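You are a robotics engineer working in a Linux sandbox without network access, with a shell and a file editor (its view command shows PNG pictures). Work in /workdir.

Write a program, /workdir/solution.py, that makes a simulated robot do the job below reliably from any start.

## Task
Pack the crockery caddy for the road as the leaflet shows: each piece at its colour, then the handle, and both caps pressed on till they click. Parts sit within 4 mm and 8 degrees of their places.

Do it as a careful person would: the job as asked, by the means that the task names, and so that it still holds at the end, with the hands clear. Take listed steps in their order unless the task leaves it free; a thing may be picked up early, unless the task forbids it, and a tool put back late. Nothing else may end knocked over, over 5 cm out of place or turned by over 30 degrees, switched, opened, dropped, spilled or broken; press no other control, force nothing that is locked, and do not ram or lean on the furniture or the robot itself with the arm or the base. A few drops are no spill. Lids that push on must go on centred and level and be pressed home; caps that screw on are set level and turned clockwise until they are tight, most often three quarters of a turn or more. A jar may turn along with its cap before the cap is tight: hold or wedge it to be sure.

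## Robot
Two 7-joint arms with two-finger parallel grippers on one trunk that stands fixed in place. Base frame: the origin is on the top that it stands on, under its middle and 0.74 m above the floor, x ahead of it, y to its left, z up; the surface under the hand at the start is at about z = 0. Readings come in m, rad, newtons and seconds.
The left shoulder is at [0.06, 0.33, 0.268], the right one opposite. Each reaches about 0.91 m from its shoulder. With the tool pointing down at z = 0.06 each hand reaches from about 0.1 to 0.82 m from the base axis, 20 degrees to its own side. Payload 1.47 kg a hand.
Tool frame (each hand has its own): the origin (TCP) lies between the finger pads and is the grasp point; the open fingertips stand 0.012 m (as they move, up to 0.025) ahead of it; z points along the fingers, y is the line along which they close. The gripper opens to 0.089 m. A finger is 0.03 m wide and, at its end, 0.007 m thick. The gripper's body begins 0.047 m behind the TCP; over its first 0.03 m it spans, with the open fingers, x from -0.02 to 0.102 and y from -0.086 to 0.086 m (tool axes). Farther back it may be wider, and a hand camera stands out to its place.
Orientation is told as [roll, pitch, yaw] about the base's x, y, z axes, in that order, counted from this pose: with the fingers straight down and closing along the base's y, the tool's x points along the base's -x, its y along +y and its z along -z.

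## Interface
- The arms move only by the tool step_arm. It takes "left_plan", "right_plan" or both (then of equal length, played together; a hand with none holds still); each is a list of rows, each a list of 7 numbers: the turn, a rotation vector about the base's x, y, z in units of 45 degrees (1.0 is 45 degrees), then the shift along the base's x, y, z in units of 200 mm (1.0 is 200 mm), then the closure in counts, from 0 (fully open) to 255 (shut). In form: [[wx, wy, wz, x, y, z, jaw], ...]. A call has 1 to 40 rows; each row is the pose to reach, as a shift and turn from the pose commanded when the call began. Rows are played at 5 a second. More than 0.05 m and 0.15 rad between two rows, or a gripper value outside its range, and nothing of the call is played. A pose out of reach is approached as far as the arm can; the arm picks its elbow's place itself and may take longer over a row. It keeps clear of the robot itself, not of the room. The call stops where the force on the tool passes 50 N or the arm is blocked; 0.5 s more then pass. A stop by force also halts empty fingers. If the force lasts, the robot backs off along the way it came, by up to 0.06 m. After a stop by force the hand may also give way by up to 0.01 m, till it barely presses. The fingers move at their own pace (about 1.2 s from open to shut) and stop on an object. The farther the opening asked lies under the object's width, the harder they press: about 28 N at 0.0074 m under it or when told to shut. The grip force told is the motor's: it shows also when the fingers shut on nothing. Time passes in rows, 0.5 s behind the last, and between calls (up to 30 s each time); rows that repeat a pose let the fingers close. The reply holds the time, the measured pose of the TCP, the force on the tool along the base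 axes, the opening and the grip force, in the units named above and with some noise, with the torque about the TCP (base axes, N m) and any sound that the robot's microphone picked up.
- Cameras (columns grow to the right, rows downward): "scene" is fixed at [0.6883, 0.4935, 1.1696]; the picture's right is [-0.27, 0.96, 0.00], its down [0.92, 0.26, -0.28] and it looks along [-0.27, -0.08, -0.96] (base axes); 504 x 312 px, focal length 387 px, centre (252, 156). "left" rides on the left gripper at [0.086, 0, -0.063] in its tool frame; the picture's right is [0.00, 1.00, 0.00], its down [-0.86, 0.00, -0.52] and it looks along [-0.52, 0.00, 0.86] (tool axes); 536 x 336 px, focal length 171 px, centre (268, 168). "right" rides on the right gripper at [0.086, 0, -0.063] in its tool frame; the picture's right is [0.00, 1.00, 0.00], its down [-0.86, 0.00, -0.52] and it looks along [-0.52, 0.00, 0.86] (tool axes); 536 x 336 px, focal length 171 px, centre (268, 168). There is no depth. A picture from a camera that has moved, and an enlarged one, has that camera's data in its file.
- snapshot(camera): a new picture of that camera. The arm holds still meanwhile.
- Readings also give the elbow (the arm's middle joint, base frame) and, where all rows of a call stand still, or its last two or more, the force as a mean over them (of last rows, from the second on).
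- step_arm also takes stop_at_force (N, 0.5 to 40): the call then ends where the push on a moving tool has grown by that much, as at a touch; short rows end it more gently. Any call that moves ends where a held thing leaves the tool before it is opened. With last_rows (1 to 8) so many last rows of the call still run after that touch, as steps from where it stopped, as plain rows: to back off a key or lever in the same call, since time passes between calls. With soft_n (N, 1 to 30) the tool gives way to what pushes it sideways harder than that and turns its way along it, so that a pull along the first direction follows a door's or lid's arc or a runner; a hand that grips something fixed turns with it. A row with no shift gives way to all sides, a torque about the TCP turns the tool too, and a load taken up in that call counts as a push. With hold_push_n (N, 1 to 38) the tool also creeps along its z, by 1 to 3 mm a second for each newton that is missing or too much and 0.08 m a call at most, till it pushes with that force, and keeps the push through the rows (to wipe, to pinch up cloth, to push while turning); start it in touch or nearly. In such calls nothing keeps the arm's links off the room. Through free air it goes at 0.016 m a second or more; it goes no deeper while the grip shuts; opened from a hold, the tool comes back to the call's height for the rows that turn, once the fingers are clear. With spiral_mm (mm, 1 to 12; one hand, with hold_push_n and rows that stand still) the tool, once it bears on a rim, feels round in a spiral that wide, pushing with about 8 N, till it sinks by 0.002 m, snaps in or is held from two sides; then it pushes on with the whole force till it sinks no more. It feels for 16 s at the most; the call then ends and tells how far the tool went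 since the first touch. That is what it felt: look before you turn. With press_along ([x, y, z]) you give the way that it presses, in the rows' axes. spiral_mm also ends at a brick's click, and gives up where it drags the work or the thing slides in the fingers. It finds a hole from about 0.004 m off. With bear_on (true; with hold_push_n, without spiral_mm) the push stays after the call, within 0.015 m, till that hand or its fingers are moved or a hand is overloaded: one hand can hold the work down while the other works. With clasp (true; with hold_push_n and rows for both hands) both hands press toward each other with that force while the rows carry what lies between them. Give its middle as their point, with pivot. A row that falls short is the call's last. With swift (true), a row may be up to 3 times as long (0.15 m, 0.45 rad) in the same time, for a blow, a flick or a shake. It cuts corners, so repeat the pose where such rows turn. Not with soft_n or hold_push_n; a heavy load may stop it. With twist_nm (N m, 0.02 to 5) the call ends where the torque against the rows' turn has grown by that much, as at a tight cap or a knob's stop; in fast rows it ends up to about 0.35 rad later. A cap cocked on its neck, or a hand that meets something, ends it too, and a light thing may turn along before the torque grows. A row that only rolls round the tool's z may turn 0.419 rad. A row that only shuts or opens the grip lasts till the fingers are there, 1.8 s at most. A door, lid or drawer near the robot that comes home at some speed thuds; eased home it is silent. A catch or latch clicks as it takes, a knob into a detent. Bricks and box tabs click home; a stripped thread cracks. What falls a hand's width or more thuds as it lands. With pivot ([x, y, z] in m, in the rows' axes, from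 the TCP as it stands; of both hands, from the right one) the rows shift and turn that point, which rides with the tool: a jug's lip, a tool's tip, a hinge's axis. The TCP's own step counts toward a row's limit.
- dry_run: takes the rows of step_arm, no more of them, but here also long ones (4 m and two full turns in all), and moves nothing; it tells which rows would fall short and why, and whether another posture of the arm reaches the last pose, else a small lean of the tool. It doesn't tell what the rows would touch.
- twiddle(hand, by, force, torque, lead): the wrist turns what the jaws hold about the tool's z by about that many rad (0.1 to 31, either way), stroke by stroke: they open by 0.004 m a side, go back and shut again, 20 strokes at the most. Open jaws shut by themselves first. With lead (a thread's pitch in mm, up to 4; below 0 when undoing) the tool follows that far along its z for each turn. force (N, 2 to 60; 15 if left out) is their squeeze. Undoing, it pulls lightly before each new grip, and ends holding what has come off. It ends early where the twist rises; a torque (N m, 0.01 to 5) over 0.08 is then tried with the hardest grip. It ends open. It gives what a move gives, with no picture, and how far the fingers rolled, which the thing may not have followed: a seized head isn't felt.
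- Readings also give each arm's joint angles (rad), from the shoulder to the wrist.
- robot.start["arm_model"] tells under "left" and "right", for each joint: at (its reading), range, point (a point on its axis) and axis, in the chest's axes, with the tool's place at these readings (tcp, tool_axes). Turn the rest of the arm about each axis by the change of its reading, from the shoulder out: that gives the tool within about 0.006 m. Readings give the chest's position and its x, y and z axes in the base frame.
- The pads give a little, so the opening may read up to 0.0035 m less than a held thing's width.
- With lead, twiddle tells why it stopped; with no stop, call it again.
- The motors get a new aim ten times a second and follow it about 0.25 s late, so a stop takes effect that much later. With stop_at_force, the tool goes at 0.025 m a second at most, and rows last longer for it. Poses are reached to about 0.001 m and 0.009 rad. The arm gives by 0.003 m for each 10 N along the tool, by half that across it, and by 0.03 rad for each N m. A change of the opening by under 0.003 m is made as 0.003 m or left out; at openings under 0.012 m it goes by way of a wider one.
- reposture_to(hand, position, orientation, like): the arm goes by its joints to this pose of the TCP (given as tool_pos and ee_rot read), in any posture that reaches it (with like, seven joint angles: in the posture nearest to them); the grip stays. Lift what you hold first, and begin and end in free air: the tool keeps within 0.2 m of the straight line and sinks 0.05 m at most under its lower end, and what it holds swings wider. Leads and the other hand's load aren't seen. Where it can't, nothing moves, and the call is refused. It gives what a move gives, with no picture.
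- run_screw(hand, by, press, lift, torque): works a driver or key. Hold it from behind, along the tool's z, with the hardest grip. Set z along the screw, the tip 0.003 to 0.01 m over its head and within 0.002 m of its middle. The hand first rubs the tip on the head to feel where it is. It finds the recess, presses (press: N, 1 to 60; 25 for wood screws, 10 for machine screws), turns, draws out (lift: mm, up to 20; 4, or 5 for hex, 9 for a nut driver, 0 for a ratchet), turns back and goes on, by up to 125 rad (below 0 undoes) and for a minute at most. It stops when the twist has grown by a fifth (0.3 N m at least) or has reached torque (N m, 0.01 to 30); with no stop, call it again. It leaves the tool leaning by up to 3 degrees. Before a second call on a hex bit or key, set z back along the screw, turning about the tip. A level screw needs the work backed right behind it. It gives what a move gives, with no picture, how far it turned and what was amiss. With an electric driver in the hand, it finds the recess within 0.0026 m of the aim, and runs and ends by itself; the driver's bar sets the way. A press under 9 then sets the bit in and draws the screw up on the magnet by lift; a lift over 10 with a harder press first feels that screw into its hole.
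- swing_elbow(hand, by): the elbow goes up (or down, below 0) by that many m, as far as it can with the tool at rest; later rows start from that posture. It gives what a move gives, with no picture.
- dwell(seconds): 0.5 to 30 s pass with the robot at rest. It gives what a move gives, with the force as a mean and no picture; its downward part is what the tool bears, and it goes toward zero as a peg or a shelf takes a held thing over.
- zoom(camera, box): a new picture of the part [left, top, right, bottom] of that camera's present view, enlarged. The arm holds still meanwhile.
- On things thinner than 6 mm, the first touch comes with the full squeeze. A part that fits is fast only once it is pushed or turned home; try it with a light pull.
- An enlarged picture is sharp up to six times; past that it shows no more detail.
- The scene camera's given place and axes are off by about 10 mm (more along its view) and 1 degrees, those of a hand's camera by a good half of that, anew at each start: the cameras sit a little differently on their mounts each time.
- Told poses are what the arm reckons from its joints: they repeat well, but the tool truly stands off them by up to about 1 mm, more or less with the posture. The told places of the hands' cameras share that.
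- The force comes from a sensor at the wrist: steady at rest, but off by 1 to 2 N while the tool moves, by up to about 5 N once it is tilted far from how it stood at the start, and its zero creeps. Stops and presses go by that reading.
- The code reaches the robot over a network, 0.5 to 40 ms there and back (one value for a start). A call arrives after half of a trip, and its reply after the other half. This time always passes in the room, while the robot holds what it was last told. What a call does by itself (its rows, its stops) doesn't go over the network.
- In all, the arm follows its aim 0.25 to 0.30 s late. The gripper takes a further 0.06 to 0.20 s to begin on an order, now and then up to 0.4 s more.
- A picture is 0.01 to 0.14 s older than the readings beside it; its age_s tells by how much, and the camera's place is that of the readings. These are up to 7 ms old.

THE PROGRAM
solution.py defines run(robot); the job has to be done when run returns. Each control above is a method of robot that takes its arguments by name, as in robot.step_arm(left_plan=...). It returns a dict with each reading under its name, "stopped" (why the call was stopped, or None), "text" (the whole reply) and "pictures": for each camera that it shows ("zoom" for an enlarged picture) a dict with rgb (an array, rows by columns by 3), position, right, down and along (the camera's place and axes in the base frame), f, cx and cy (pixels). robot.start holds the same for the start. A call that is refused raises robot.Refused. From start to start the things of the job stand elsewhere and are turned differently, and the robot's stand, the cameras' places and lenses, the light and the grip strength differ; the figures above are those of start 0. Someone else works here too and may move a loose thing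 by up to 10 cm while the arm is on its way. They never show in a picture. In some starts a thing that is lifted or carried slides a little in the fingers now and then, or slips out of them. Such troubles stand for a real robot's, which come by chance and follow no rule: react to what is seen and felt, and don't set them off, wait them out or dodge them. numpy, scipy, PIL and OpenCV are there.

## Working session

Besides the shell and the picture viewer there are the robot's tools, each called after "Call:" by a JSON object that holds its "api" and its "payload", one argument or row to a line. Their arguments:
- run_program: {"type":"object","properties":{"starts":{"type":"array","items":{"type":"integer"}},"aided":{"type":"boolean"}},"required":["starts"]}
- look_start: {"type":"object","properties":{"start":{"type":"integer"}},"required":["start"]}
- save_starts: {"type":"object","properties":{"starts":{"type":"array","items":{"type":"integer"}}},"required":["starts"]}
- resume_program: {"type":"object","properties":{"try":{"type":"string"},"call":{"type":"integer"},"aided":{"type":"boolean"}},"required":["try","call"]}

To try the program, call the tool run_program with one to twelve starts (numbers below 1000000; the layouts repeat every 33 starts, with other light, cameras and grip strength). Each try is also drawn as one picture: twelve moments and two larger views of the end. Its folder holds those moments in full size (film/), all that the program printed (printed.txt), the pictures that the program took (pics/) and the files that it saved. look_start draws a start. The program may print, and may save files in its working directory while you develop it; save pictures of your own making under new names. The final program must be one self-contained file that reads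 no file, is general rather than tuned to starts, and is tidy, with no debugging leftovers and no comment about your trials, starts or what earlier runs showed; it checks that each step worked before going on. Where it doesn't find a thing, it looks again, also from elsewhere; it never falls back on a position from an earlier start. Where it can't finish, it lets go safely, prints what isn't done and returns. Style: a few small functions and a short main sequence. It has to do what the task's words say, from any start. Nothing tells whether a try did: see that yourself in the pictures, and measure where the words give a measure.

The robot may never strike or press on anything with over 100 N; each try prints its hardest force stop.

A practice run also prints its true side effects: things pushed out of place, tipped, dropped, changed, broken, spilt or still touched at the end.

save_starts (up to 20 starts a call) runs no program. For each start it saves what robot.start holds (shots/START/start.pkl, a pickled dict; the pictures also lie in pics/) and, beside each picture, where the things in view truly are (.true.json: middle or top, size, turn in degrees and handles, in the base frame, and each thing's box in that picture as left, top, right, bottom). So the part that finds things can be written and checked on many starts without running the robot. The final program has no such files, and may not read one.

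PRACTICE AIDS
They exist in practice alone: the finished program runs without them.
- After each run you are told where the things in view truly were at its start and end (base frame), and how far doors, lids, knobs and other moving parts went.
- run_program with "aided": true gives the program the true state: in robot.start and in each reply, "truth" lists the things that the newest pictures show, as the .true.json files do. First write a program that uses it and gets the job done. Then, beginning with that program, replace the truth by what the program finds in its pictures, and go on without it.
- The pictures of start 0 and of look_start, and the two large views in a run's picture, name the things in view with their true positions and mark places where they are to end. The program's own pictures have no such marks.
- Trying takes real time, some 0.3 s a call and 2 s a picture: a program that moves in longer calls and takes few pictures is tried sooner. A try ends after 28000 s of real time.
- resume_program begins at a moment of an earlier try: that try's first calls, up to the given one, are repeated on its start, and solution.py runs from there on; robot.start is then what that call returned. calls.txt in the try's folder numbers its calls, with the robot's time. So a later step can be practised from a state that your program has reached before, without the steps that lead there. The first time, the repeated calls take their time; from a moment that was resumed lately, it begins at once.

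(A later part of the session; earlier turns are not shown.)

Call:
{"api": "run_program", "payload": {
  "starts": [132,134,135,136,139,141,143,147,150,151],
  "aided": true
}}

```text
start 132: the program ran to its end; ended at 2504 s after 2037 calls; force stops 0; side effects: none; picture: runs/023_start132/film.png
truly, at the start (base frame, m): red picnic plate middle [0.358, 0.05, 0.089], turned 97.0 degrees; red picnic cup middle [0.261, 0.843, 0.043], turned -100.0 degrees; red egg cup middle [0.413, -0.149, 0.019], turned 158.0 degrees; red picnic spoon middle [0.142, 0.417, 0.073], turned 52.0 degrees; yellow picnic plate middle [0.366, -0.022, 0.089], turned 97.0 degrees; yellow picnic cup middle [0.309, 0.566, 0.043], turned 67.0 degrees; yellow egg cup middle [0.221, -0.123, 0.019], turned -94.0 degrees; yellow picnic spoon middle [0.497, 0.579, 0.073], turned -15.0 degrees; green picnic plate middle [0.354, 0.086, 0.089], turned 97.0 degrees; green picnic cup middle [0.49, 0.77, 0.043], turned -142.0 degrees; green egg cup middle [0.498, -0.177, 0.019], turned 105.0 degrees; green picnic spoon middle [0.383, 0.706, 0.073], turned 178.0 degrees; blue picnic plate middle [0.362, 0.014, 0.089], turned 97.0 degrees; blue picnic cup middle [0.31, 0.658, 0.043], turned 166.0 degrees; blue egg cup middle [0.514, 0.025, 0.019], turned 123.0 degrees; blue picnic spoon middle [0.498, 0.639, 0.073], turned 133.0 degrees
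truly, at the end (base frame, m): red picnic plate middle [0.266, 0.242, 0.092], turned 157.0 degrees; red picnic cup middle [0.22, 0.174, 0.051], turned 116.0 degrees; red egg cup middle [0.424, 0.176, 0.027], turned 92.0 degrees; red picnic spoon middle [0.38, 0.244, 0.081], turned 124.0 degrees; yellow picnic plate middle [0.269, 0.28, 0.092], turned 178.0 degrees; yellow picnic cup middle [0.292, 0.175, 0.051], turned 124.0 degrees; yellow egg cup middle [0.365, 0.174, 0.027], turned -62.0 degrees; yellow picnic spoon middle [0.372, 0.255, 0.06], turned -106.0 degrees; green picnic plate middle [0.268, 0.317, 0.092], turned -173.0 degrees; green picnic cup middle [0.293, 0.425, 0.051], turned -21.0 degrees; green egg cup middle [0.366, 0.424, 0.027], turned -73.0 degrees; green picnic spoon middle [0.378, 0.319, 0.081], turned 91.0 degrees; blue picnic plate middle [0.266, 0.352, 0.092], turned 179.0 degrees; blue picnic cup middle [0.218, 0.426, 0.051], turned 135.0 degrees; blue egg cup middle [0.423, 0.425, 0.027], turned 138.0 degrees; blue picnic spoon middle [0.378, 0.353, 0.081], turned 91.0 degrees
red spoon: test drop
blue cup: it is not where it was
yellow cup: test drop
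green cup: test drop
yellow spoon: test drop
yellow spoon: it is not to be seen, or there is no room to take it
yellow spoon: it is not to be seen, or there is no room to take it
GIVEN UP yellow spoon
salt pot: test drop
end of test
not done: yellow spoon, salt pot, handle, right cap, left cap
real s 4753 cpu s 898 MB 719

start 134: the program ran to its end; ended at 2726 s after 2353 calls; force stops 0; side effects: cad yellow spoon on the floor; picture: runs/023_start134/film.png
truly, at the start (base frame, m): red picnic plate middle [0.226, 0.003, 0.089], turned 96.0 degrees; red picnic cup middle [0.268, 0.558, 0.043], turned 92.0 degrees; red egg cup middle [0.468, -0.103, 0.019], turned -129.0 degrees; red picnic spoon middle [0.214, 0.732, 0.073], turned -178.0 degrees; yellow picnic plate middle [0.233, -0.068, 0.089], turned 96.0 degrees; yellow picnic cup middle [0.446, 0.768, 0.043], turned 41.0 degrees; yellow egg cup middle [0.441, -0.002, 0.019], turned -68.0 degrees; green picnic plate middle [0.223, 0.039, 0.089], turned 96.0 degrees; green picnic cup middle [0.521, 0.557, 0.043], turned 43.0 degrees; green egg cup middle [0.39, 0.077, 0.019], turned 103.0 degrees; green picnic spoon middle [0.396, 0.632, 0.073], turned 147.0 degrees; blue picnic plate middle [0.23, -0.033, 0.089], turned 96.0 degrees; blue picnic cup middle [0.353, 0.757, 0.043], turned -172.0 degrees; blue egg cup middle [0.339, -0.198, 0.019], turned -15.0 degrees; blue picnic spoon middle [0.204, 0.854, 0.073], turned -14.0 degrees; salt pot middle [0.268, 0.669, 0.031], turned 168.0 degrees
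truly, at the end (base frame, m): red picnic plate middle [0.267, 0.242, 0.092], turned 153.0 degrees; red picnic cup middle [0.22, 0.176, 0.051], turned 8.0 degrees; red egg cup middle [0.423, 0.174, 0.027], turned -65.0 degrees; red picnic spoon middle [0.378, 0.246, 0.081], turned 91.0 degrees; yellow picnic plate middle [0.269, 0.28, 0.092], turned 175.0 degrees; yellow picnic cup middle [1.391, 0.551, -0.712], turned 85.0 degrees; yellow egg cup middle [0.365, 0.175, 0.027], turned -43.0 degrees; yellow picnic spoon middle [0.812, 0.231, -0.734], turned 30.0 degrees; green picnic plate middle [0.269, 0.317, 0.092], turned -175.0 degrees; green picnic cup middle [0.293, 0.425, 0.051], turned 87.0 degrees; green egg cup middle [0.365, 0.424, 0.027], turned -157.0 degrees; green picnic spoon middle [0.378, 0.318, 0.081], turned 91.0 degrees; blue picnic plate middle [0.269, 0.352, 0.092], turned 179.0 degrees; blue picnic cup middle [0.22, 0.426, 0.051], turned 130.0 degrees; blue egg cup middle [0.424, 0.425, 0.027], turned 51.0 degrees; blue picnic spoon middle [0.379, 0.355, 0.081], turned 90.0 degrees
yellow cup: test drop
yellow cup: it is not where it was
yellow cup: it is not where it was
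GIVEN UP yellow cup
yellow cup: it is not where it was
yellow spoon: test drop
green spoon: test drop
yellow cup: it is not where it was
yellow spoon: it is not to be seen, or there is no room to take it
yellow cup: it is not where it was
yellow spoon: it is not to be seen, or there is no room to take it
GIVEN UP yellow spoon
end of test
not done: yellow cup, yellow spoon, handle, right cap, left cap
real s 5590 cpu s 1286 MB 717

start 135: the program ran to its end; ended at 1963 s after 1711 calls; force stops 0; side effects: none; picture: runs/023_start135/film.png
truly, at the start (base frame, m): red picnic plate middle [0.273, 0.038, 0.089], turned 99.0 degrees; red picnic cup middle [0.22, 0.809, 0.043], turned 1.0 degrees; red egg cup middle [0.509, -0.129, 0.019], turned 152.0 degrees; red picnic spoon middle [0.518, 0.469, 0.073], turned 109.0 degrees; yellow picnic plate middle [0.284, -0.033, 0.089], turned 99.0 degrees; yellow picnic cup middle [0.336, 0.59, 0.043], turned 51.0 degrees; yellow egg cup middle [0.472, 0.022, 0.019], turned 112.0 degrees; yellow picnic spoon middle [0.543, 0.661, 0.073], turned -143.0 degrees; green picnic plate middle [0.268, 0.074, 0.089], turned 99.0 degrees; green picnic cup middle [0.392, 0.79, 0.043], turned -40.0 degrees; green egg cup middle [0.282, -0.147, 0.019], turned 19.0 degrees; green picnic spoon middle [0.188, 0.559, 0.073], turned 111.0 degrees; blue picnic plate middle [0.279, 0.003, 0.089], turned 99.0 degrees; blue picnic cup middle [0.212, 0.698, 0.043], turned 22.0 degrees; blue egg cup middle [0.475, -0.053, 0.019], turned 148.0 degrees; blue picnic spoon middle [0.327, 0.699, 0.073], turned -49.0 degrees
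truly, at the end (base frame, m): red picnic plate middle [0.269, 0.244, 0.092], turned 178.0 degrees; red picnic cup middle [0.219, 0.175, 0.051], turned -178.0 degrees; red egg cup middle [0.423, 0.175, 0.027], turned -151.0 degrees; red picnic spoon middle [0.378, 0.246, 0.081], turned 91.0 degrees; yellow picnic plate middle [0.268, 0.28, 0.092], turned 179.0 degrees; yellow picnic cup middle [0.294, 0.175, 0.051], turned -128.0 degrees; yellow egg cup middle [0.366, 0.176, 0.027], turned 19.0 degrees; yellow picnic spoon middle [0.378, 0.283, 0.081], turned 90.0 degrees; green picnic plate middle [0.269, 0.317, 0.092], turned -174.0 degrees; green picnic cup middle [0.293, 0.427, 0.051], turned -111.0 degrees; green egg cup middle [0.366, 0.425, 0.027], turned 105.0 degrees; green picnic spoon middle [0.378, 0.319, 0.081], turned 90.0 degrees; blue picnic plate middle [0.269, 0.353, 0.092], turned -172.0 degrees; blue picnic cup middle [0.219, 0.426, 0.051], turned -43.0 degrees; blue egg cup middle [0.423, 0.425, 0.027], turned 138.0 degrees; blue picnic spoon middle [0.378, 0.355, 0.081], turned 91.0 degrees
green plate: it slipped out of the fingers
red cup: test drop
yellow cup: test drop
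yellow spoon: test drop
blue spoon: test drop
salt pot: it slipped out of the fingers
end of test
not done: handle, right cap, left cap
real s 3826 cpu s 608 MB 720

start 136: the program ran to its end; ended at 1874 s after 1566 calls; force stops 0; side effects: none; picture: runs/023_start136/film.png
truly, at the start (base frame, m): red picnic plate middle [0.251, -0.009, 0.089], turned 81.0 degrees; red picnic cup middle [0.203, 0.69, 0.043], turned 57.0 degrees; red picnic spoon middle [0.345, 0.722, 0.073], turned -72.0 degrees; yellow picnic plate middle [0.24, -0.08, 0.089], turned 81.0 degrees; yellow picnic cup middle [0.462, 0.691, 0.043], turned 173.0 degrees; yellow egg cup middle [0.447, -0.178, 0.019], turned -124.0 degrees; yellow picnic spoon middle [0.461, 0.582, 0.073], turned 96.0 degrees; green picnic plate middle [0.256, 0.027, 0.089], turned 81.0 degrees; green picnic cup middle [0.289, 0.524, 0.043], turned 112.0 degrees; green egg cup middle [0.446, 0.035, 0.019], turned -26.0 degrees; green picnic spoon middle [0.003, 0.492, 0.073], turned -6.0 degrees; blue picnic plate middle [0.245, -0.045, 0.089], turned 81.0 degrees; blue picnic cup middle [0.19, 0.588, 0.043], turned 53.0 degrees; blue egg cup middle [0.46, 0.163, 0.019], turned 157.0 degrees; blue picnic spoon middle [0.282, 0.795, 0.073], turned 59.0 degrees; salt pot middle [0.115, 0.718, 0.031], turned 22.0 degrees
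truly, at the end (base frame, m): red picnic plate middle [0.227, 0.234, 0.092], turned 175.0 degrees; red picnic cup middle [0.172, 0.168, 0.051], turned 143.0 degrees; red egg cup middle [0.375, 0.153, 0.027], turned -54.0 degrees; red picnic spoon middle [0.336, 0.227, 0.081], turned 86.0 degrees; yellow picnic plate middle [0.23, 0.27, 0.092], turned 175.0 degrees; yellow picnic cup middle [0.246, 0.162, 0.051], turned -137.0 degrees; yellow egg cup middle [0.318, 0.158, 0.027], turned -162.0 degrees; yellow picnic spoon middle [0.339, 0.264, 0.081], turned 86.0 degrees; green picnic plate middle [0.231, 0.306, 0.092], turned 175.0 degrees; green picnic cup middle [0.265, 0.413, 0.051], turned -51.0 degrees; green egg cup middle [0.337, 0.406, 0.027], turned 49.0 degrees; green picnic spoon middle [0.342, 0.298, 0.081], turned 86.0 degrees; blue picnic plate middle [0.236, 0.342, 0.092], turned 175.0 degrees; blue picnic cup middle [0.192, 0.418, 0.051], turned 127.0 degrees; blue egg cup middle [0.394, 0.402, 0.027], turned 124.0 degrees; blue picnic spoon middle [0.345, 0.335, 0.081], turned 86.0 degrees
red cup: the fingers did not close on it
blue cup: test drop
yellow cup: test drop
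green cup: test drop
end of test
not done: handle, right cap, left cap
real s 3497 cpu s 452 MB 403

start 139: the program ran to its end; ended at 1077 s after 861 calls; force stops 0; side effects: none; picture: runs/023_start139/film.png
truly, at the start (base frame, m): red picnic plate middle [0.292, -0.014, 0.089], turned 76.0 degrees; red picnic cup middle [0.217, 0.615, 0.043], turned 79.0 degrees; red egg cup middle [0.461, -0.123, 0.019], turned 112.0 degrees; red picnic spoon middle [0.498, 0.72, 0.073], turned 52.0 degrees; yellow picnic plate middle [0.275, -0.084, 0.089], turned 76.0 degrees; yellow picnic cup middle [0.325, 0.622, 0.043], turned 46.0 degrees; yellow egg cup middle [0.269, -0.206, 0.019], turned 62.0 degrees; yellow picnic spoon middle [0.153, 0.523, 0.073], turned 40.0 degrees; green picnic plate middle [0.301, 0.021, 0.089], turned 76.0 degrees; green picnic cup middle [0.256, 0.492, 0.043], turned 71.0 degrees; green egg cup middle [0.498, -0.048, 0.019], turned 67.0 degrees; green picnic spoon middle [0.309, 0.751, 0.073], turned 156.0 degrees; blue picnic plate middle [0.284, -0.049, 0.089], turned 76.0 degrees; blue picnic cup middle [0.165, 0.742, 0.043], turned 144.0 degrees; blue egg cup middle [0.385, -0.254, 0.019], turned -23.0 degrees; blue picnic spoon middle [0.358, 0.75, 0.073], turned -50.0 degrees
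truly, at the end (base frame, m): red picnic plate middle [0.269, 0.194, 0.092], turned 177.0 degrees; red picnic cup middle [0.22, 0.125, 0.051], turned -132.0 degrees; red egg cup middle [0.424, 0.125, 0.027], turned -146.0 degrees; red picnic spoon middle [0.379, 0.196, 0.081], turned 90.0 degrees; yellow picnic plate middle [0.269, 0.23, 0.092], turned 177.0 degrees; yellow picnic cup middle [0.294, 0.124, 0.051], turned 96.0 degrees; yellow egg cup middle [0.365, 0.126, 0.027], turned 41.0 degrees; yellow picnic spoon middle [0.378, 0.232, 0.081], turned 90.0 degrees; green picnic plate middle [0.269, 0.266, 0.092], turned 174.0 degrees; green picnic cup middle [0.294, 0.376, 0.051], turned 74.0 degrees; green egg cup middle [0.365, 0.375, 0.027], turned 83.0 degrees; green picnic spoon middle [0.378, 0.267, 0.081], turned 90.0 degrees; blue picnic plate middle [0.268, 0.302, 0.092], turned 175.0 degrees; blue picnic cup middle [0.219, 0.376, 0.051], turned 83.0 degrees; blue egg cup middle [0.423, 0.376, 0.027], turned -51.0 degrees; blue picnic spoon middle [0.378, 0.304, 0.081], turned 90.0 degrees
red cup: test drop
end of test
not done: handle, right cap, left cap
real s 1917 cpu s 192 MB 414

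start 141: the program ran to its end; ended at 2047 s after 1758 calls; force stops 0; side effects: none; picture: runs/023_start141/film.png
truly, at the start (base frame, m): red picnic plate middle [0.186, -0.024, 0.089], turned 77.0 degrees; red picnic cup middle [0.353, 0.76, 0.043], turned -95.0 degrees; red egg cup middle [0.501, 0.114, 0.019], turned -163.0 degrees; red picnic spoon middle [0.492, 0.531, 0.073], turned -157.0 degrees; yellow picnic plate middle [0.17, -0.094, 0.089], turned 77.0 degrees; yellow picnic cup middle [0.342, 0.602, 0.043], turned 37.0 degrees; yellow egg cup middle [0.465, -0.139, 0.019], turned -78.0 degrees; yellow picnic spoon middle [0.496, 0.667, 0.073], turned 86.0 degrees; green picnic plate middle [0.194, 0.011, 0.089], turned 77.0 degrees; green picnic cup middle [0.217, 0.579, 0.043], turned -80.0 degrees; green egg cup middle [0.406, 0.062, 0.019], turned 173.0 degrees; green picnic spoon middle [0.475, 0.775, 0.073], turned -31.0 degrees; blue picnic plate middle [0.178, -0.059, 0.089], turned 77.0 degrees; blue picnic cup middle [0.213, 0.78, 0.043], turned -153.0 degrees; blue egg cup middle [0.502, 0.012, 0.019], turned 70.0 degrees; blue picnic spoon middle [0.507, 0.603, 0.073], turned -166.0 degrees
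truly, at the end (base frame, m): red picnic plate middle [0.27, 0.244, 0.092], turned 179.0 degrees; red picnic cup middle [0.22, 0.175, 0.051], turned -116.0 degrees; red egg cup middle [0.424, 0.175, 0.027], turned -145.0 degrees; red picnic spoon middle [0.378, 0.246, 0.081], turned 91.0 degrees; yellow picnic plate middle [0.271, 0.282, 0.092], turned -170.0 degrees; yellow picnic cup middle [0.294, 0.175, 0.051], turned 75.0 degrees; yellow egg cup middle [0.366, 0.176, 0.027], turned -129.0 degrees; yellow picnic spoon middle [0.377, 0.281, 0.081], turned 90.0 degrees; green picnic plate middle [0.271, 0.316, 0.092], turned 179.0 degrees; green picnic cup middle [0.294, 0.425, 0.051], turned -56.0 degrees; green egg cup middle [0.366, 0.424, 0.027], turned -63.0 degrees; green picnic spoon middle [0.379, 0.317, 0.081], turned 91.0 degrees; blue picnic plate middle [0.268, 0.352, 0.092], turned 179.0 degrees; blue picnic cup middle [0.219, 0.426, 0.051], turned -39.0 degrees; blue egg cup middle [0.424, 0.425, 0.027], turned 45.0 degrees; blue picnic spoon middle [0.379, 0.354, 0.081], turned 90.0 degrees
red cup: test drop
yellow cup: test drop
green spoon: test drop
end of test
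not done: handle, right cap, left cap
real s 4053 cpu s 614 MB 719

start 143: the program ran to its end; ended at 2234 s after 1957 calls; force stops 0; side effects: none; picture: runs/023_start143/film.png
truly, at the start (base frame, m): red picnic plate middle [0.2, -0.008, 0.089], turned 69.0 degrees; red picnic cup middle [0.205, 0.647, 0.043], turned -124.0 degrees; red egg cup middle [0.497, 0.022, 0.019], turned 172.0 degrees; red picnic spoon middle [0.505, 0.7, 0.073], turned -8.0 degrees; yellow picnic plate middle [0.173, -0.075, 0.089], turned 69.0 degrees; yellow picnic cup middle [0.328, 0.763, 0.043], turned 32.0 degrees; yellow egg cup middle [0.496, -0.174, 0.019], turned -141.0 degrees; yellow picnic spoon middle [0.256, 0.507, 0.073], turned 20.0 degrees; green picnic plate middle [0.213, 0.025, 0.089], turned 69.0 degrees; green picnic cup middle [0.122, 0.44, 0.043], turned 6.0 degrees; green egg cup middle [0.282, -0.209, 0.019], turned 163.0 degrees; green picnic spoon middle [0.491, 0.497, 0.073], turned 113.0 degrees; blue picnic plate middle [0.187, -0.042, 0.089], turned 69.0 degrees; blue picnic cup middle [0.305, 0.649, 0.043], turned -24.0 degrees; blue egg cup middle [0.351, 0.009, 0.019], turned 88.0 degrees; blue picnic spoon middle [0.272, 0.561, 0.073], turned 2.0 degrees
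truly, at the end (base frame, m): red picnic plate middle [0.269, 0.244, 0.092], turned 179.0 degrees; red picnic cup middle [0.219, 0.175, 0.051], turned 3.0 degrees; red egg cup middle [0.423, 0.175, 0.027], turned -179.0 degrees; red picnic spoon middle [0.378, 0.246, 0.081], turned 77.0 degrees; yellow picnic plate middle [0.269, 0.28, 0.092], turned 179.0 degrees; yellow picnic cup middle [0.292, 0.175, 0.051], turned -4.0 degrees; yellow egg cup middle [0.366, 0.175, 0.027], turned 133.0 degrees; yellow picnic spoon middle [0.378, 0.282, 0.081], turned 90.0 degrees; green picnic plate middle [0.268, 0.316, 0.092], turned 179.0 degrees; green picnic cup middle [0.224, 0.419, 0.127], turned -6.0 degrees; green egg cup middle [0.365, 0.424, 0.027], turned -142.0 degrees; blue picnic plate middle [0.27, 0.352, 0.092], turned 180.0 degrees; blue picnic cup middle [0.218, 0.426, 0.051], turned 36.0 degrees; blue egg cup middle [0.422, 0.425, 0.027], turned 106.0 degrees; blue picnic spoon middle [0.36, 0.484, 0.006], turned 99.0 degrees; salt pot middle [0.479, 0.376, 0.017], turned -156.0 degrees
green cup: test drop
green cup: it is not where it was
green cup: it is not where it was
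GIVEN UP green cup
red spoon: test drop
green spoon: test drop
green spoon: things keep moving
green spoon: things keep moving
GIVEN UP green spoon
blue spoon: test drop
blue spoon: it is not to be seen, or there is no room to take it
blue spoon: it is not to be seen, or there is no room to take it
GIVEN UP blue spoon
salt pot: test drop
salt pot: it is not to be seen, or there is no room to take it
green cup: it is not where it was
salt pot: it is not to be seen, or there is no room to take it
GIVEN UP salt pot
end of test
not done: green cup, green spoon, blue spoon, salt pot, handle, right cap, left cap
real s 4930 cpu s 1046 MB 730

start 147: the program ran to its end; ended at 943 s after 733 calls; force stops 0; side effects: none; picture: runs/023_start147/film.png
truly, at the start (base frame, m): red picnic plate middle [0.216, 0.013, 0.089], turned 113.0 degrees; red picnic cup middle [0.513, 0.641, 0.043], turned -68.0 degrees; red egg cup middle [0.384, -0.194, 0.019], turned 40.0 degrees; red picnic spoon middle [0.186, 0.523, 0.073], turned 167.0 degrees; yellow picnic plate middle [0.244, -0.053, 0.089], turned 113.0 degrees; yellow picnic cup middle [0.46, 0.794, 0.043], turned 157.0 degrees; yellow egg cup middle [0.496, 0.043, 0.019], turned 170.0 degrees; yellow picnic spoon middle [0.365, 0.622, 0.073], turned -140.0 degrees; green picnic plate middle [0.202, 0.046, 0.089], turned 113.0 degrees; green picnic cup middle [0.197, 0.695, 0.043], turned 64.0 degrees; green egg cup middle [0.466, -0.135, 0.019], turned 89.0 degrees; green picnic spoon middle [0.317, 0.576, 0.073], turned -48.0 degrees; blue picnic plate middle [0.23, -0.02, 0.089], turned 113.0 degrees; blue picnic cup middle [0.321, 0.749, 0.043], turned -102.0 degrees; blue egg cup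 middle [0.49, -0.047, 0.019], turned -154.0 degrees; blue picnic spoon middle [0.363, 0.51, 0.073], turned 95.0 degrees
truly, at the end (base frame, m): red picnic plate middle [0.266, 0.244, 0.092], turned 177.0 degrees; red picnic cup middle [0.219, 0.175, 0.051], turned -150.0 degrees; red egg cup middle [0.422, 0.176, 0.027], turned 172.0 degrees; red picnic spoon middle [0.378, 0.245, 0.081], turned 90.0 degrees; yellow picnic plate middle [0.266, 0.28, 0.092], turned 179.0 degrees; yellow picnic cup middle [0.294, 0.174, 0.051], turned 168.0 degrees; yellow egg cup middle [0.365, 0.174, 0.027], turned 95.0 degrees; yellow picnic spoon middle [0.378, 0.282, 0.081], turned 90.0 degrees; green picnic plate middle [0.267, 0.317, 0.092], turned -173.0 degrees; green picnic cup middle [0.294, 0.426, 0.051], turned 64.0 degrees; green egg cup middle [0.364, 0.425, 0.027], turned -134.0 degrees; green picnic spoon middle [0.378, 0.318, 0.081], turned 90.0 degrees; blue picnic plate middle [0.267, 0.352, 0.092], turned 179.0 degrees; blue picnic cup middle [0.22, 0.425, 0.051], turned -94.0 degrees; blue egg cup middle [0.424, 0.425, 0.027], turned -165.0 degrees; blue picnic spoon middle [0.378, 0.354, 0.081], turned 90.0 degrees
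green spoon: test drop
end of test
not done: handle, right cap, left cap
real s 1729 cpu s 173 MB 715

start 150: the program ran to its end; ended at 1816 s after 1557 calls; force stops 0; side effects: none; picture: runs/023_start150/film.png
truly, at the start (base frame, m): red picnic plate middle [0.275, -0.001, 0.089], turned 104.0 degrees; red picnic cup middle [0.267, 0.67, 0.043], turned -62.0 degrees; red egg cup middle [0.433, 0.055, 0.019], turned 103.0 degrees; red picnic spoon middle [0.337, 0.784, 0.073], turned 104.0 degrees; yellow picnic plate middle [0.292, -0.071, 0.089], turned 104.0 degrees; yellow picnic cup middle [0.476, 0.815, 0.043], turned -80.0 degrees; yellow egg cup middle [0.446, -0.075, 0.019], turned -167.0 degrees; yellow picnic spoon middle [0.284, 0.75, 0.073], turned 129.0 degrees; green picnic plate middle [0.267, 0.034, 0.089], turned 104.0 degrees; green picnic cup middle [0.243, 0.544, 0.043], turned 97.0 degrees; green egg cup middle [0.381, -0.169, 0.019], turned 156.0 degrees; green picnic spoon middle [0.474, 0.752, 0.073], turned -80.0 degrees; blue picnic plate middle [0.284, -0.036, 0.089], turned 104.0 degrees; blue picnic cup middle [0.213, 0.81, 0.043], turned -117.0 degrees; blue egg cup middle [0.471, -0.168, 0.019], turned 33.0 degrees; blue picnic spoon middle [0.482, 0.476, 0.073], turned -25.0 degrees
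truly, at the end (base frame, m): red picnic plate middle [0.267, 0.244, 0.092], turned 177.0 degrees; red picnic cup middle [0.22, 0.174, 0.051], turned -152.0 degrees; red egg cup middle [0.423, 0.174, 0.027], turned 80.0 degrees; red picnic spoon middle [0.378, 0.246, 0.081], turned 90.0 degrees; yellow picnic plate middle [0.269, 0.28, 0.092], turned 179.0 degrees; yellow picnic cup middle [0.294, 0.175, 0.051], turned 112.0 degrees; yellow egg cup middle [0.366, 0.175, 0.027], turned 147.0 degrees; yellow picnic spoon middle [0.378, 0.283, 0.081], turned 90.0 degrees; green picnic plate middle [0.268, 0.316, 0.092], turned 178.0 degrees; green picnic cup middle [0.294, 0.425, 0.051], turned 76.0 degrees; green egg cup middle [0.365, 0.425, 0.027], turned 0.0 degrees; green picnic spoon middle [0.379, 0.318, 0.081], turned 91.0 degrees; blue picnic plate middle [0.267, 0.352, 0.092], turned 179.0 degrees; blue picnic cup middle [0.218, 0.426, 0.051], turned -110.0 degrees; blue egg cup middle [0.423, 0.424, 0.027], turned 97.0 degrees; blue picnic spoon middle [0.379, 0.355, 0.081], turned 90.0 degrees
red cup: test drop
red spoon: test drop
red spoon: it slipped out of the fingers
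salt pot: test drop
salt pot: it is not to be seen, or there is no room to take it
salt pot: it is not to be seen, or there is no room to take it
GIVEN UP salt pot
end of test
not done: salt pot, handle, right cap, left cap
real s 3629 cpu s 560 MB 717

start 151: the program ran to its end; ended at 2481 s after 2219 calls; force stops 0; side effects: none; picture: runs/023_start151/film.png
truly, at the start (base frame, m): red picnic plate middle [0.205, -0.009, 0.089], turned 120.0 degrees; red picnic cup middle [0.451, 0.789, 0.043], turned 92.0 degrees; red egg cup middle [0.392, 0.011, 0.019], turned 80.0 degrees; red picnic spoon middle [0.206, 0.623, 0.073], turned 114.0 degrees; yellow picnic plate middle [0.24, -0.071, 0.089], turned 120.0 degrees; yellow picnic cup middle [0.336, 0.574, 0.043], turned 98.0 degrees; yellow egg cup middle [0.349, -0.181, 0.019], turned 71.0 degrees; yellow picnic spoon middle [0.385, 0.729, 0.073], turned -5.0 degrees; green picnic plate middle [0.187, 0.023, 0.089], turned 120.0 degrees; green picnic cup middle [0.257, 0.536, 0.043], turned 91.0 degrees; green egg cup middle [0.492, -0.148, 0.019], turned 84.0 degrees; green picnic spoon middle [0.157, 0.526, 0.073], turned -168.0 degrees; blue picnic plate middle [0.222, -0.04, 0.089], turned 120.0 degrees; blue picnic cup middle [0.211, 0.805, 0.043], turned -39.0 degrees; blue egg cup middle [0.418, -0.092, 0.019], turned 11.0 degrees; blue picnic spoon middle [0.454, 0.656, 0.077], turned 146.0 degrees
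truly, at the end (base frame, m): red picnic plate middle [0.268, 0.244, 0.092], turned 178.0 degrees; red picnic cup middle [0.218, 0.174, 0.051], turned 12.0 degrees; red egg cup middle [0.423, 0.174, 0.027], turned 9.0 degrees; red picnic spoon middle [0.377, 0.247, 0.081], turned 101.0 degrees; yellow picnic plate middle [0.268, 0.28, 0.092], turned 179.0 degrees; yellow picnic cup middle [0.295, 0.175, 0.051], turned 131.0 degrees; yellow egg cup middle [0.366, 0.174, 0.027], turned 88.0 degrees; yellow picnic spoon middle [0.362, 0.253, 0.058], turned 180.0 degrees; green picnic plate middle [0.267, 0.316, 0.092], turned 178.0 degrees; green picnic cup middle [0.293, 0.425, 0.051], turned 140.0 degrees; green egg cup middle [0.364, 0.425, 0.027], turned 72.0 degrees; green picnic spoon middle [0.378, 0.318, 0.081], turned 90.0 degrees; blue picnic plate middle [0.268, 0.352, 0.092], turned 179.0 degrees; blue picnic cup middle [0.219, 0.426, 0.051], turned 40.0 degrees; blue egg cup middle [0.424, 0.425, 0.027], turned -3.0 degrees; blue picnic spoon middle [0.379, 0.354, 0.081], turned 90.0 degrees
yellow cup: test drop
red spoon: test drop
yellow spoon: test drop
green spoon: test drop
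salt pot: test drop
salt pot: it is not to be seen, or there is no room to take it
salt pot: it is not to be seen, or there is no room to take it
GIVEN UP salt pot
end of test
not done: salt pot, handle, right cap, left cap
real s 4746 cpu s 796 MB 715
```

```bash
cd /workdir; grep -h -E "BAD|Err" /tmp/b0.txt /tmp/b1.txt; cat /tmp/b0.txt /tmp/b1.txt | wc -l; grep -h "spoon t90 z6" /tmp/b0.txt /tmp/b1.txt | awk '{print $7}' | sort | uniq -c; for r in 132 134 143 150 151; do echo == $r; grep -E "DROP|TROUBLE|ASIDE|  search|GIVEN" runs/023_start$r/notes.txt | cut -c1-100; done
```

```text
15 021_68 red cup t94 z32 lie 0.44 e4 a-6 31s BAD
19 021_68 green spoon t42 z101 free 0.51 e18 a-0 36s BAD
20 021_68 blue spoon t49 z281 lie 0.35 e277 a41 35s BAD
21 021_69 red cup t88 z28 lie 0.46 e7 a-1 27s BAD
42 021_71 green cup t47 z59 lie 0.23 e45 a40 24s BAD
43 021_71 red spoon t90 z6 lie 0.36 e249 a0 46s BAD
44 021_71 yellow spoon t90 z6 lie 0.38 e338 a-1 45s BAD
46 021_71 blue spoon t96 z14 free 0.37 e28 a34 29s BAD
88 022_113 blue spoon t90 z6 lie 0.68 e69 a0 38s BAD
95
      2 free
     24 lie
== 132
  85 ASIDE red spoon [0.180 0.034] [0.0 0.0 1.0]
 105 DROP red spoon [171.8 54.9 216.9] 142.764
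 107 TROUBLE red spoon test drop
 194   search red spoon [0.199 0.087 0.008] 0.587
 194 ASIDE red spoon [0.217 0.097] [-0.500 -0.866 0.000]
 308   search red spoon [0.219 0.098 0.006] 0.628
 308 ASIDE red spoon [0.180 0.034] [0.0 0.0 1.0]
 425   search red spoon [0.178 0.033 0.001] 0.588
 589 TROUBLE blue cup it is not where it was
 675   search blue cup [0.261 0.659 -0.000] 0.523
 723 DROP yellow cup [431.0 400.5 157.5] 78.307
 725 TROUBLE yellow cup test drop
 812   search yellow cup [0.231 0.493 0.026] 0.484
 812 ASIDE yellow cup [0.260 0.554] [0.0 0.0 1.0]
 925   search yellow cup [0.259 0.552 -0.000] 0.601
 990 DROP green cup [279.7 560.1 113.3] 34.341
 992 TROUBLE green cup test drop
1079   search green cup [0.257 0.615 0.026] 0.488
1079 ASIDE green cup [0.260 0.554] [0.0 0.0 1.0]
1195   search green cup [0.260 0.552 -0.000] 0.523
1415 DROP yellow spoon [381.5 281.8 233.2] 94.180
1417 TROUBLE yellow spoon test drop
1501   search yellow spoon [0.435 0.290 0.056] 0.611
1578 TROUBLE yellow spoon no room
1660 TROUBLE yellow spoon no room
1743 GIVEN UP yellow spoon
1743 ASIDE salt pot [0.260 0.554] [0.0 0.0 1.0]
1774 ASIDE salt pot [0.180 0.034] [0.0 0.0 1.0]
1811 ASIDE salt pot [0.260 0.554] [0.0 0.0 1.0]
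1849 ASIDE salt pot [0.180 0.034] [0.0 0.0 1.0]
1872 DROP salt pot [349.2 -100.2 88.2] 34.163
1874 TROUBLE salt pot test drop
1960   search salt pot [0.440 -0.099 0.000] 0.647
1960 ASIDE salt pot [0.260 0.554] [0.0 0.0 1.0]
1997 ASIDE salt pot [0.180 0.034] [0.0 0.0 1.0]
== 134
 294 DROP yellow cup [440.2 579.3 161.1] 82.101
 296 TROUBLE yellow cup test drop
 382   search yellow cup [0.292 0.190 0.005] 0.466
 382   search left cap [0.518 0.692 0.000] 0.658
 382 ASIDE yellow cup [0.240 0.557] [0.0 0.0 1.0]
 392 TROUBLE yellow cup it is not where it was
 478   search yellow cup [0.299 0.185 0.004] 0.491
 487 TROUBLE yellow cup it is not where it was
 574   search yellow cup [0.301 0.189 0.006] 0.501
 574 GIVEN UP yellow cup
 574 ASIDE yellow cup [0.240 0.557] [0.0 0.0 1.0]
 583 TROUBLE yellow cup it is not where it was
 668   search yellow cup [0.300 0.183 0.004] 0.502
 911 DROP yellow spoon [376.1 281.5 233.2] 94.237
 913 TROUBLE yellow spoon test drop
 998   search yellow cup [0.280 0.175 0.005] 0.506
 998   search yellow spoon [0.329 0.229 0.006] 0.463
1018 DROP green spoon [384.3 320.0 231.4] 93.188
1020 TROUBLE green spoon test drop
1102   search yellow cup [0.282 0.177 0.004] 0.498
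1102   search green spoon [0.450 0.317 0.054] 0.736
1102 ASIDE green spoon [0.167 0.557] [1.0 0.0 0.0]
1222   search yellow cup [0.281 0.177 0.005] 0.478
1222   search green spoon [0.166 0.557 0.007] 0.651
1222 ASIDE green spoon [0.167 0.557] [1.0 0.0 0.0]
1335   search yellow cup [0.282 0.181 0.005] 0.478
1335   search green spoon [0.167 0.556 0.007] 0.629
1335 ASIDE green spoon [0.167 0.557] [1.0 0.0 0.0]
1448   search yellow cup [0.301 0.187 0.005] 0.523
1448   search green spoon [0.169 0.557 0.007] 0.608
1448 ASIDE yellow cup [0.400 0.037] [0.0 0.0 1.0]
1457 TROUBLE yellow cup it is not where it was
1542   search yellow cup [0.282 0.175 0.004] 0.498
1542 ASIDE green spoon [0.167 0.557] [1.0 0.0 0.0]
1655   search yellow cup [0.280 0.176 0.005] 0.465
1655   search green spoon [0.167 0.557 0.007] 0.613
1655 ASIDE green spoon [0.167 0.557] [1.0 0.0 0.0]
1767   search yellow cup [0.281 0.176 0.005] 0.501
1767   search green spoon [0.167 0.557 0.008] 0.606
1767 ASIDE green spoon [0.167 0.557] [1.0 0.0 0.0]
1880   search yellow cup [0.281 0.174 0.005] 0.484
1880   search green spoon [0.168 0.559 0.006] 0.579
1880 ASIDE green spoon [0.240 0.557] [0.0 0.0 1.0]
1992   search yellow cup [0.282 0.176 0.004] 0.496
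1992   search green spoon [0.241 0.558 0.001] 0.684
2059 TROUBLE yellow spoon no room
2143   search yellow cup [0.300 0.188 0.005] 0.463
2143 ASIDE yellow cup [0.240 0.557] [0.0 0.0 1.0]
2152 TROUBLE yellow cup it is not where it was
2236   search yellow cup [0.300 0.184 0.004] 0.510
2236 TROUBLE yellow spoon no room
2319   search yellow cup [0.301 0.187 0.005] 0.473
2319 GIVEN UP yellow spoon
== 143
  85   search red plate [0.199 -0.008 0.089] 0.374
 330 DROP green cup [279.9 440.9 244.8] 156.036
 332 TROUBLE green cup test drop
 415   search green cup [0.250 0.437 0.016] 0.461
 415 ASIDE green cup [0.260 0.657] [0.0 0.0 1.0]
 426 TROUBLE green cup it is not where it was
 512   search green cup [0.283 0.430 0.004] 0.470
 521 TROUBLE green cup it is not where it was
 608   search green cup [0.284 0.419 0.004] 0.485
 608 GIVEN UP green cup
 757 DROP red spoon [379.9 243.8 233.0] 94.472
 759 TROUBLE red spoon test drop
 841   search green cup [0.352 0.356 0.026] 0.214
 892 DROP green spoon [439.3 360.4 223.5] 84.043
 894 TROUBLE green spoon test drop
 979   search green cup [0.284 0.418 0.004] 0.498
 979   search green spoon [0.442 0.369 0.000] 0.423
 999 TROUBLE green spoon things keep moving
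1082   search green cup [0.283 0.425 0.004] 0.488
1102 TROUBLE green spoon things keep moving
1186   search green cup [0.280 0.422 0.005] 0.475
1186 GIVEN UP green spoon
1208 DROP blue spoon [379.8 380.4 233.5] 94.382
1210 TROUBLE blue spoon test drop
1292   search green cup [0.281 0.417 0.005] 0.526
1292   search blue spoon [0.289 0.473 0.007] 0.635
1292 TROUBLE blue spoon no room
1374   search green cup [0.284 0.419 0.004] 0.489
1374 TROUBLE blue spoon no room
1456   search green cup [0.294 0.413 0.004] 0.492
1456 GIVEN UP blue spoon
1490 DROP salt pot [432.8 297.7 237.1] 181.416
1492 TROUBLE salt pot test drop
1578   search green cup [0.281 0.420 0.005] 0.487
1578   search green spoon [0.471 0.446 0.006] 0.624
1578   search salt pot [0.494 0.337 0.017] 0.418
1578 ASIDE green spoon [0.220 0.557] [0.0 0.0 1.0]
1697   search green cup [0.282 0.432 0.005] 0.453
1697   search green spoon [0.222 0.558 0.001] 0.567
1697 TROUBLE salt pot no room
1781   search green cup [0.276 0.425 0.006] 0.478
1781 ASIDE green cup [0.400 0.037] [0.0 0.0 1.0]
1790 TROUBLE green cup it is not where it was
1874   search green cup [0.283 0.425 0.004] 0.492
1874 TROUBLE salt pot no room
1956   search green cup [0.282 0.422 0.004] 0.499
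1956 GIVEN UP salt pot
== 150
 226 DROP red cup [443.5 223.6 131.2] 52.141
 228 TROUBLE red cup test drop
 314   search red cup [0.460 0.296 0.014] 0.619
 314 ASIDE red cup [0.220 0.677] [0.0 0.0 1.0]
 430   search red cup [0.222 0.679 -0.000] 0.506
 732 DROP red spoon [420.3 440.0 219.3] 80.594
 734 TROUBLE red spoon test drop
 817   search red spoon [0.389 0.546 0.006] 0.581
 917 ASIDE red spoon [0.240 0.557] [0.0 0.0 1.0]
 934 TROUBLE red spoon it slipped out of the fingers
1019   search red spoon [0.378 0.535 0.007] 0.651
1019 ASIDE red spoon [0.167 0.557] [1.0 0.0 0.0]
1136   search red spoon [0.167 0.557 0.006] 0.641
1136 ASIDE red spoon [0.240 0.557] [0.0 0.0 1.0]
1251   search red spoon [0.242 0.556 0.000] 0.525
1302 DROP salt pot [400.3 499.6 105.1] 52.064
1304 TROUBLE salt pot test drop
1390   search salt pot [0.461 0.508 0.017] 0.394
1390 TROUBLE salt pot no room
1472 TROUBLE salt pot no room
1556 GIVEN UP salt pot
== 151
 306 DROP yellow cup [439.1 199.4 129.6] 51.449
 308 TROUBLE yellow cup test drop
 394   search yellow cup [0.474 0.282 0.026] 0.496
 394 ASIDE yellow cup [0.360 0.577] [0.0 0.0 1.0]
 509   search yellow cup [0.361 0.578 0.000] 0.550
 722 DROP red spoon [463.3 454.3 180.2] 41.998
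 724 TROUBLE red spoon test drop
 810   search red spoon [0.435 0.531 0.006] 0.626
 810 ASIDE red spoon [0.187 0.557] [1.0 0.0 0.0]
 924   search red spoon [0.189 0.559 0.007] 0.615
 924 ASIDE red spoon [0.187 0.557] [1.0 0.0 0.0]
1037   search red spoon [0.190 0.557 0.006] 0.570
1037 ASIDE red spoon [0.187 0.557] [1.0 0.0 0.0]
1149   search red spoon [0.190 0.557 0.006] 0.527
1149 ASIDE red spoon [0.260 0.557] [0.0 0.0 1.0]
1264   search red spoon [0.263 0.558 0.000] 0.661
1316 DROP yellow spoon [379.9 283.3 233.6] 93.867
1318 TROUBLE yellow spoon test drop
1420 DROP green spoon [401.1 440.7 218.8] 80.833
1422 TROUBLE green spoon test drop
1506   search green spoon [0.373 0.566 0.006] 0.724
1506 ASIDE green spoon [0.187 0.557] [1.0 0.0 0.0]
1618   search green spoon [0.187 0.556 0.007] 0.650
1618 ASIDE green spoon [0.187 0.557] [1.0 0.0 0.0]
1732   search green spoon [0.190 0.557 0.006] 0.585
1732 ASIDE green spoon [0.260 0.557] [0.0 0.0 1.0]
1845   search green spoon [0.261 0.557 0.001] 0.657
1964 DROP salt pot [427.1 301.2 203.5] 150.819
1966 TROUBLE salt pot test drop
2053   search salt pot [0.494 0.267 0.019] 0.458
2053 TROUBLE salt pot no room
2134 TROUBLE salt pot no room
2218 GIVEN UP salt pot
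```

```bash
cd /workdir; ls; wc -l src/*.py; cat build.sh
```

```text
ba.py
bench.py
build.sh
caddy_fit.pkl
cal16.pkl
devlib.py
e1.py
e2.py
e3.py
ed.py
ev.py
falls.py
fit2.py
fit3.py
fit4.py
fit5.py
fit6.py
fit7.py
fit8.py
fit9.py
fit_caddy.py
holds.py
jolt.py
kin.py
kin_test.py
lab.py
logs.py
mkhold.py
mkresume.py
mont.py
ov.py
pick.py
pics
plates.py
pp.py
rect.py
rel.py
replay.py
runs
score.py
selfd.py
selfd2.py
selfd3.py
sh.py
shots
showlog.py
slides.py
slips.py
solution.py
src
src_010
src_011
src_012
src_013
src_017
src_018
src_019
src_020
src_021
src_022
src_023
start0
stats.py
t.py
t10.py
t11.py
t12.py
t13.py
t14.py
t15.py
t16.py
t17.py
t18.py
t19.py
t2.py
t20.py
t21.py
t22.py
t23.py
t24.py
t25.py
t26.py
t27.py
t28.py
t3.py
t30.py
t31.py
t32.py
t33.py
t34.py
t3a.txt
t4.py
t5.py
t6.py
t7.py
t7a.txt
t8.py
t8a.txt
t9.py
tr.py
track.py
v
vis.py
worlds.py
  105 src/a_geometry.py
  226 src/b_shapes.py
  156 src/c_arm.py
  300 src/d_vision.py
   38 src/dev.py
  235 src/e_plan.py
  582 src/f_cell.py
   44 src/x_drop.py
   18 src/x_survey.py
 1704 total
#!/bin/bash
cd /workdir
if [ "$1" = final ]; then cat src/[a-f]_*.py | grep -v '^ *note(' > solution.py; else cat src/[a-f]_*.py src/dev.py > solution.py; fi
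python -c "import ast;ast.parse(open('solution.py').read())" && wc -l solution.py
```

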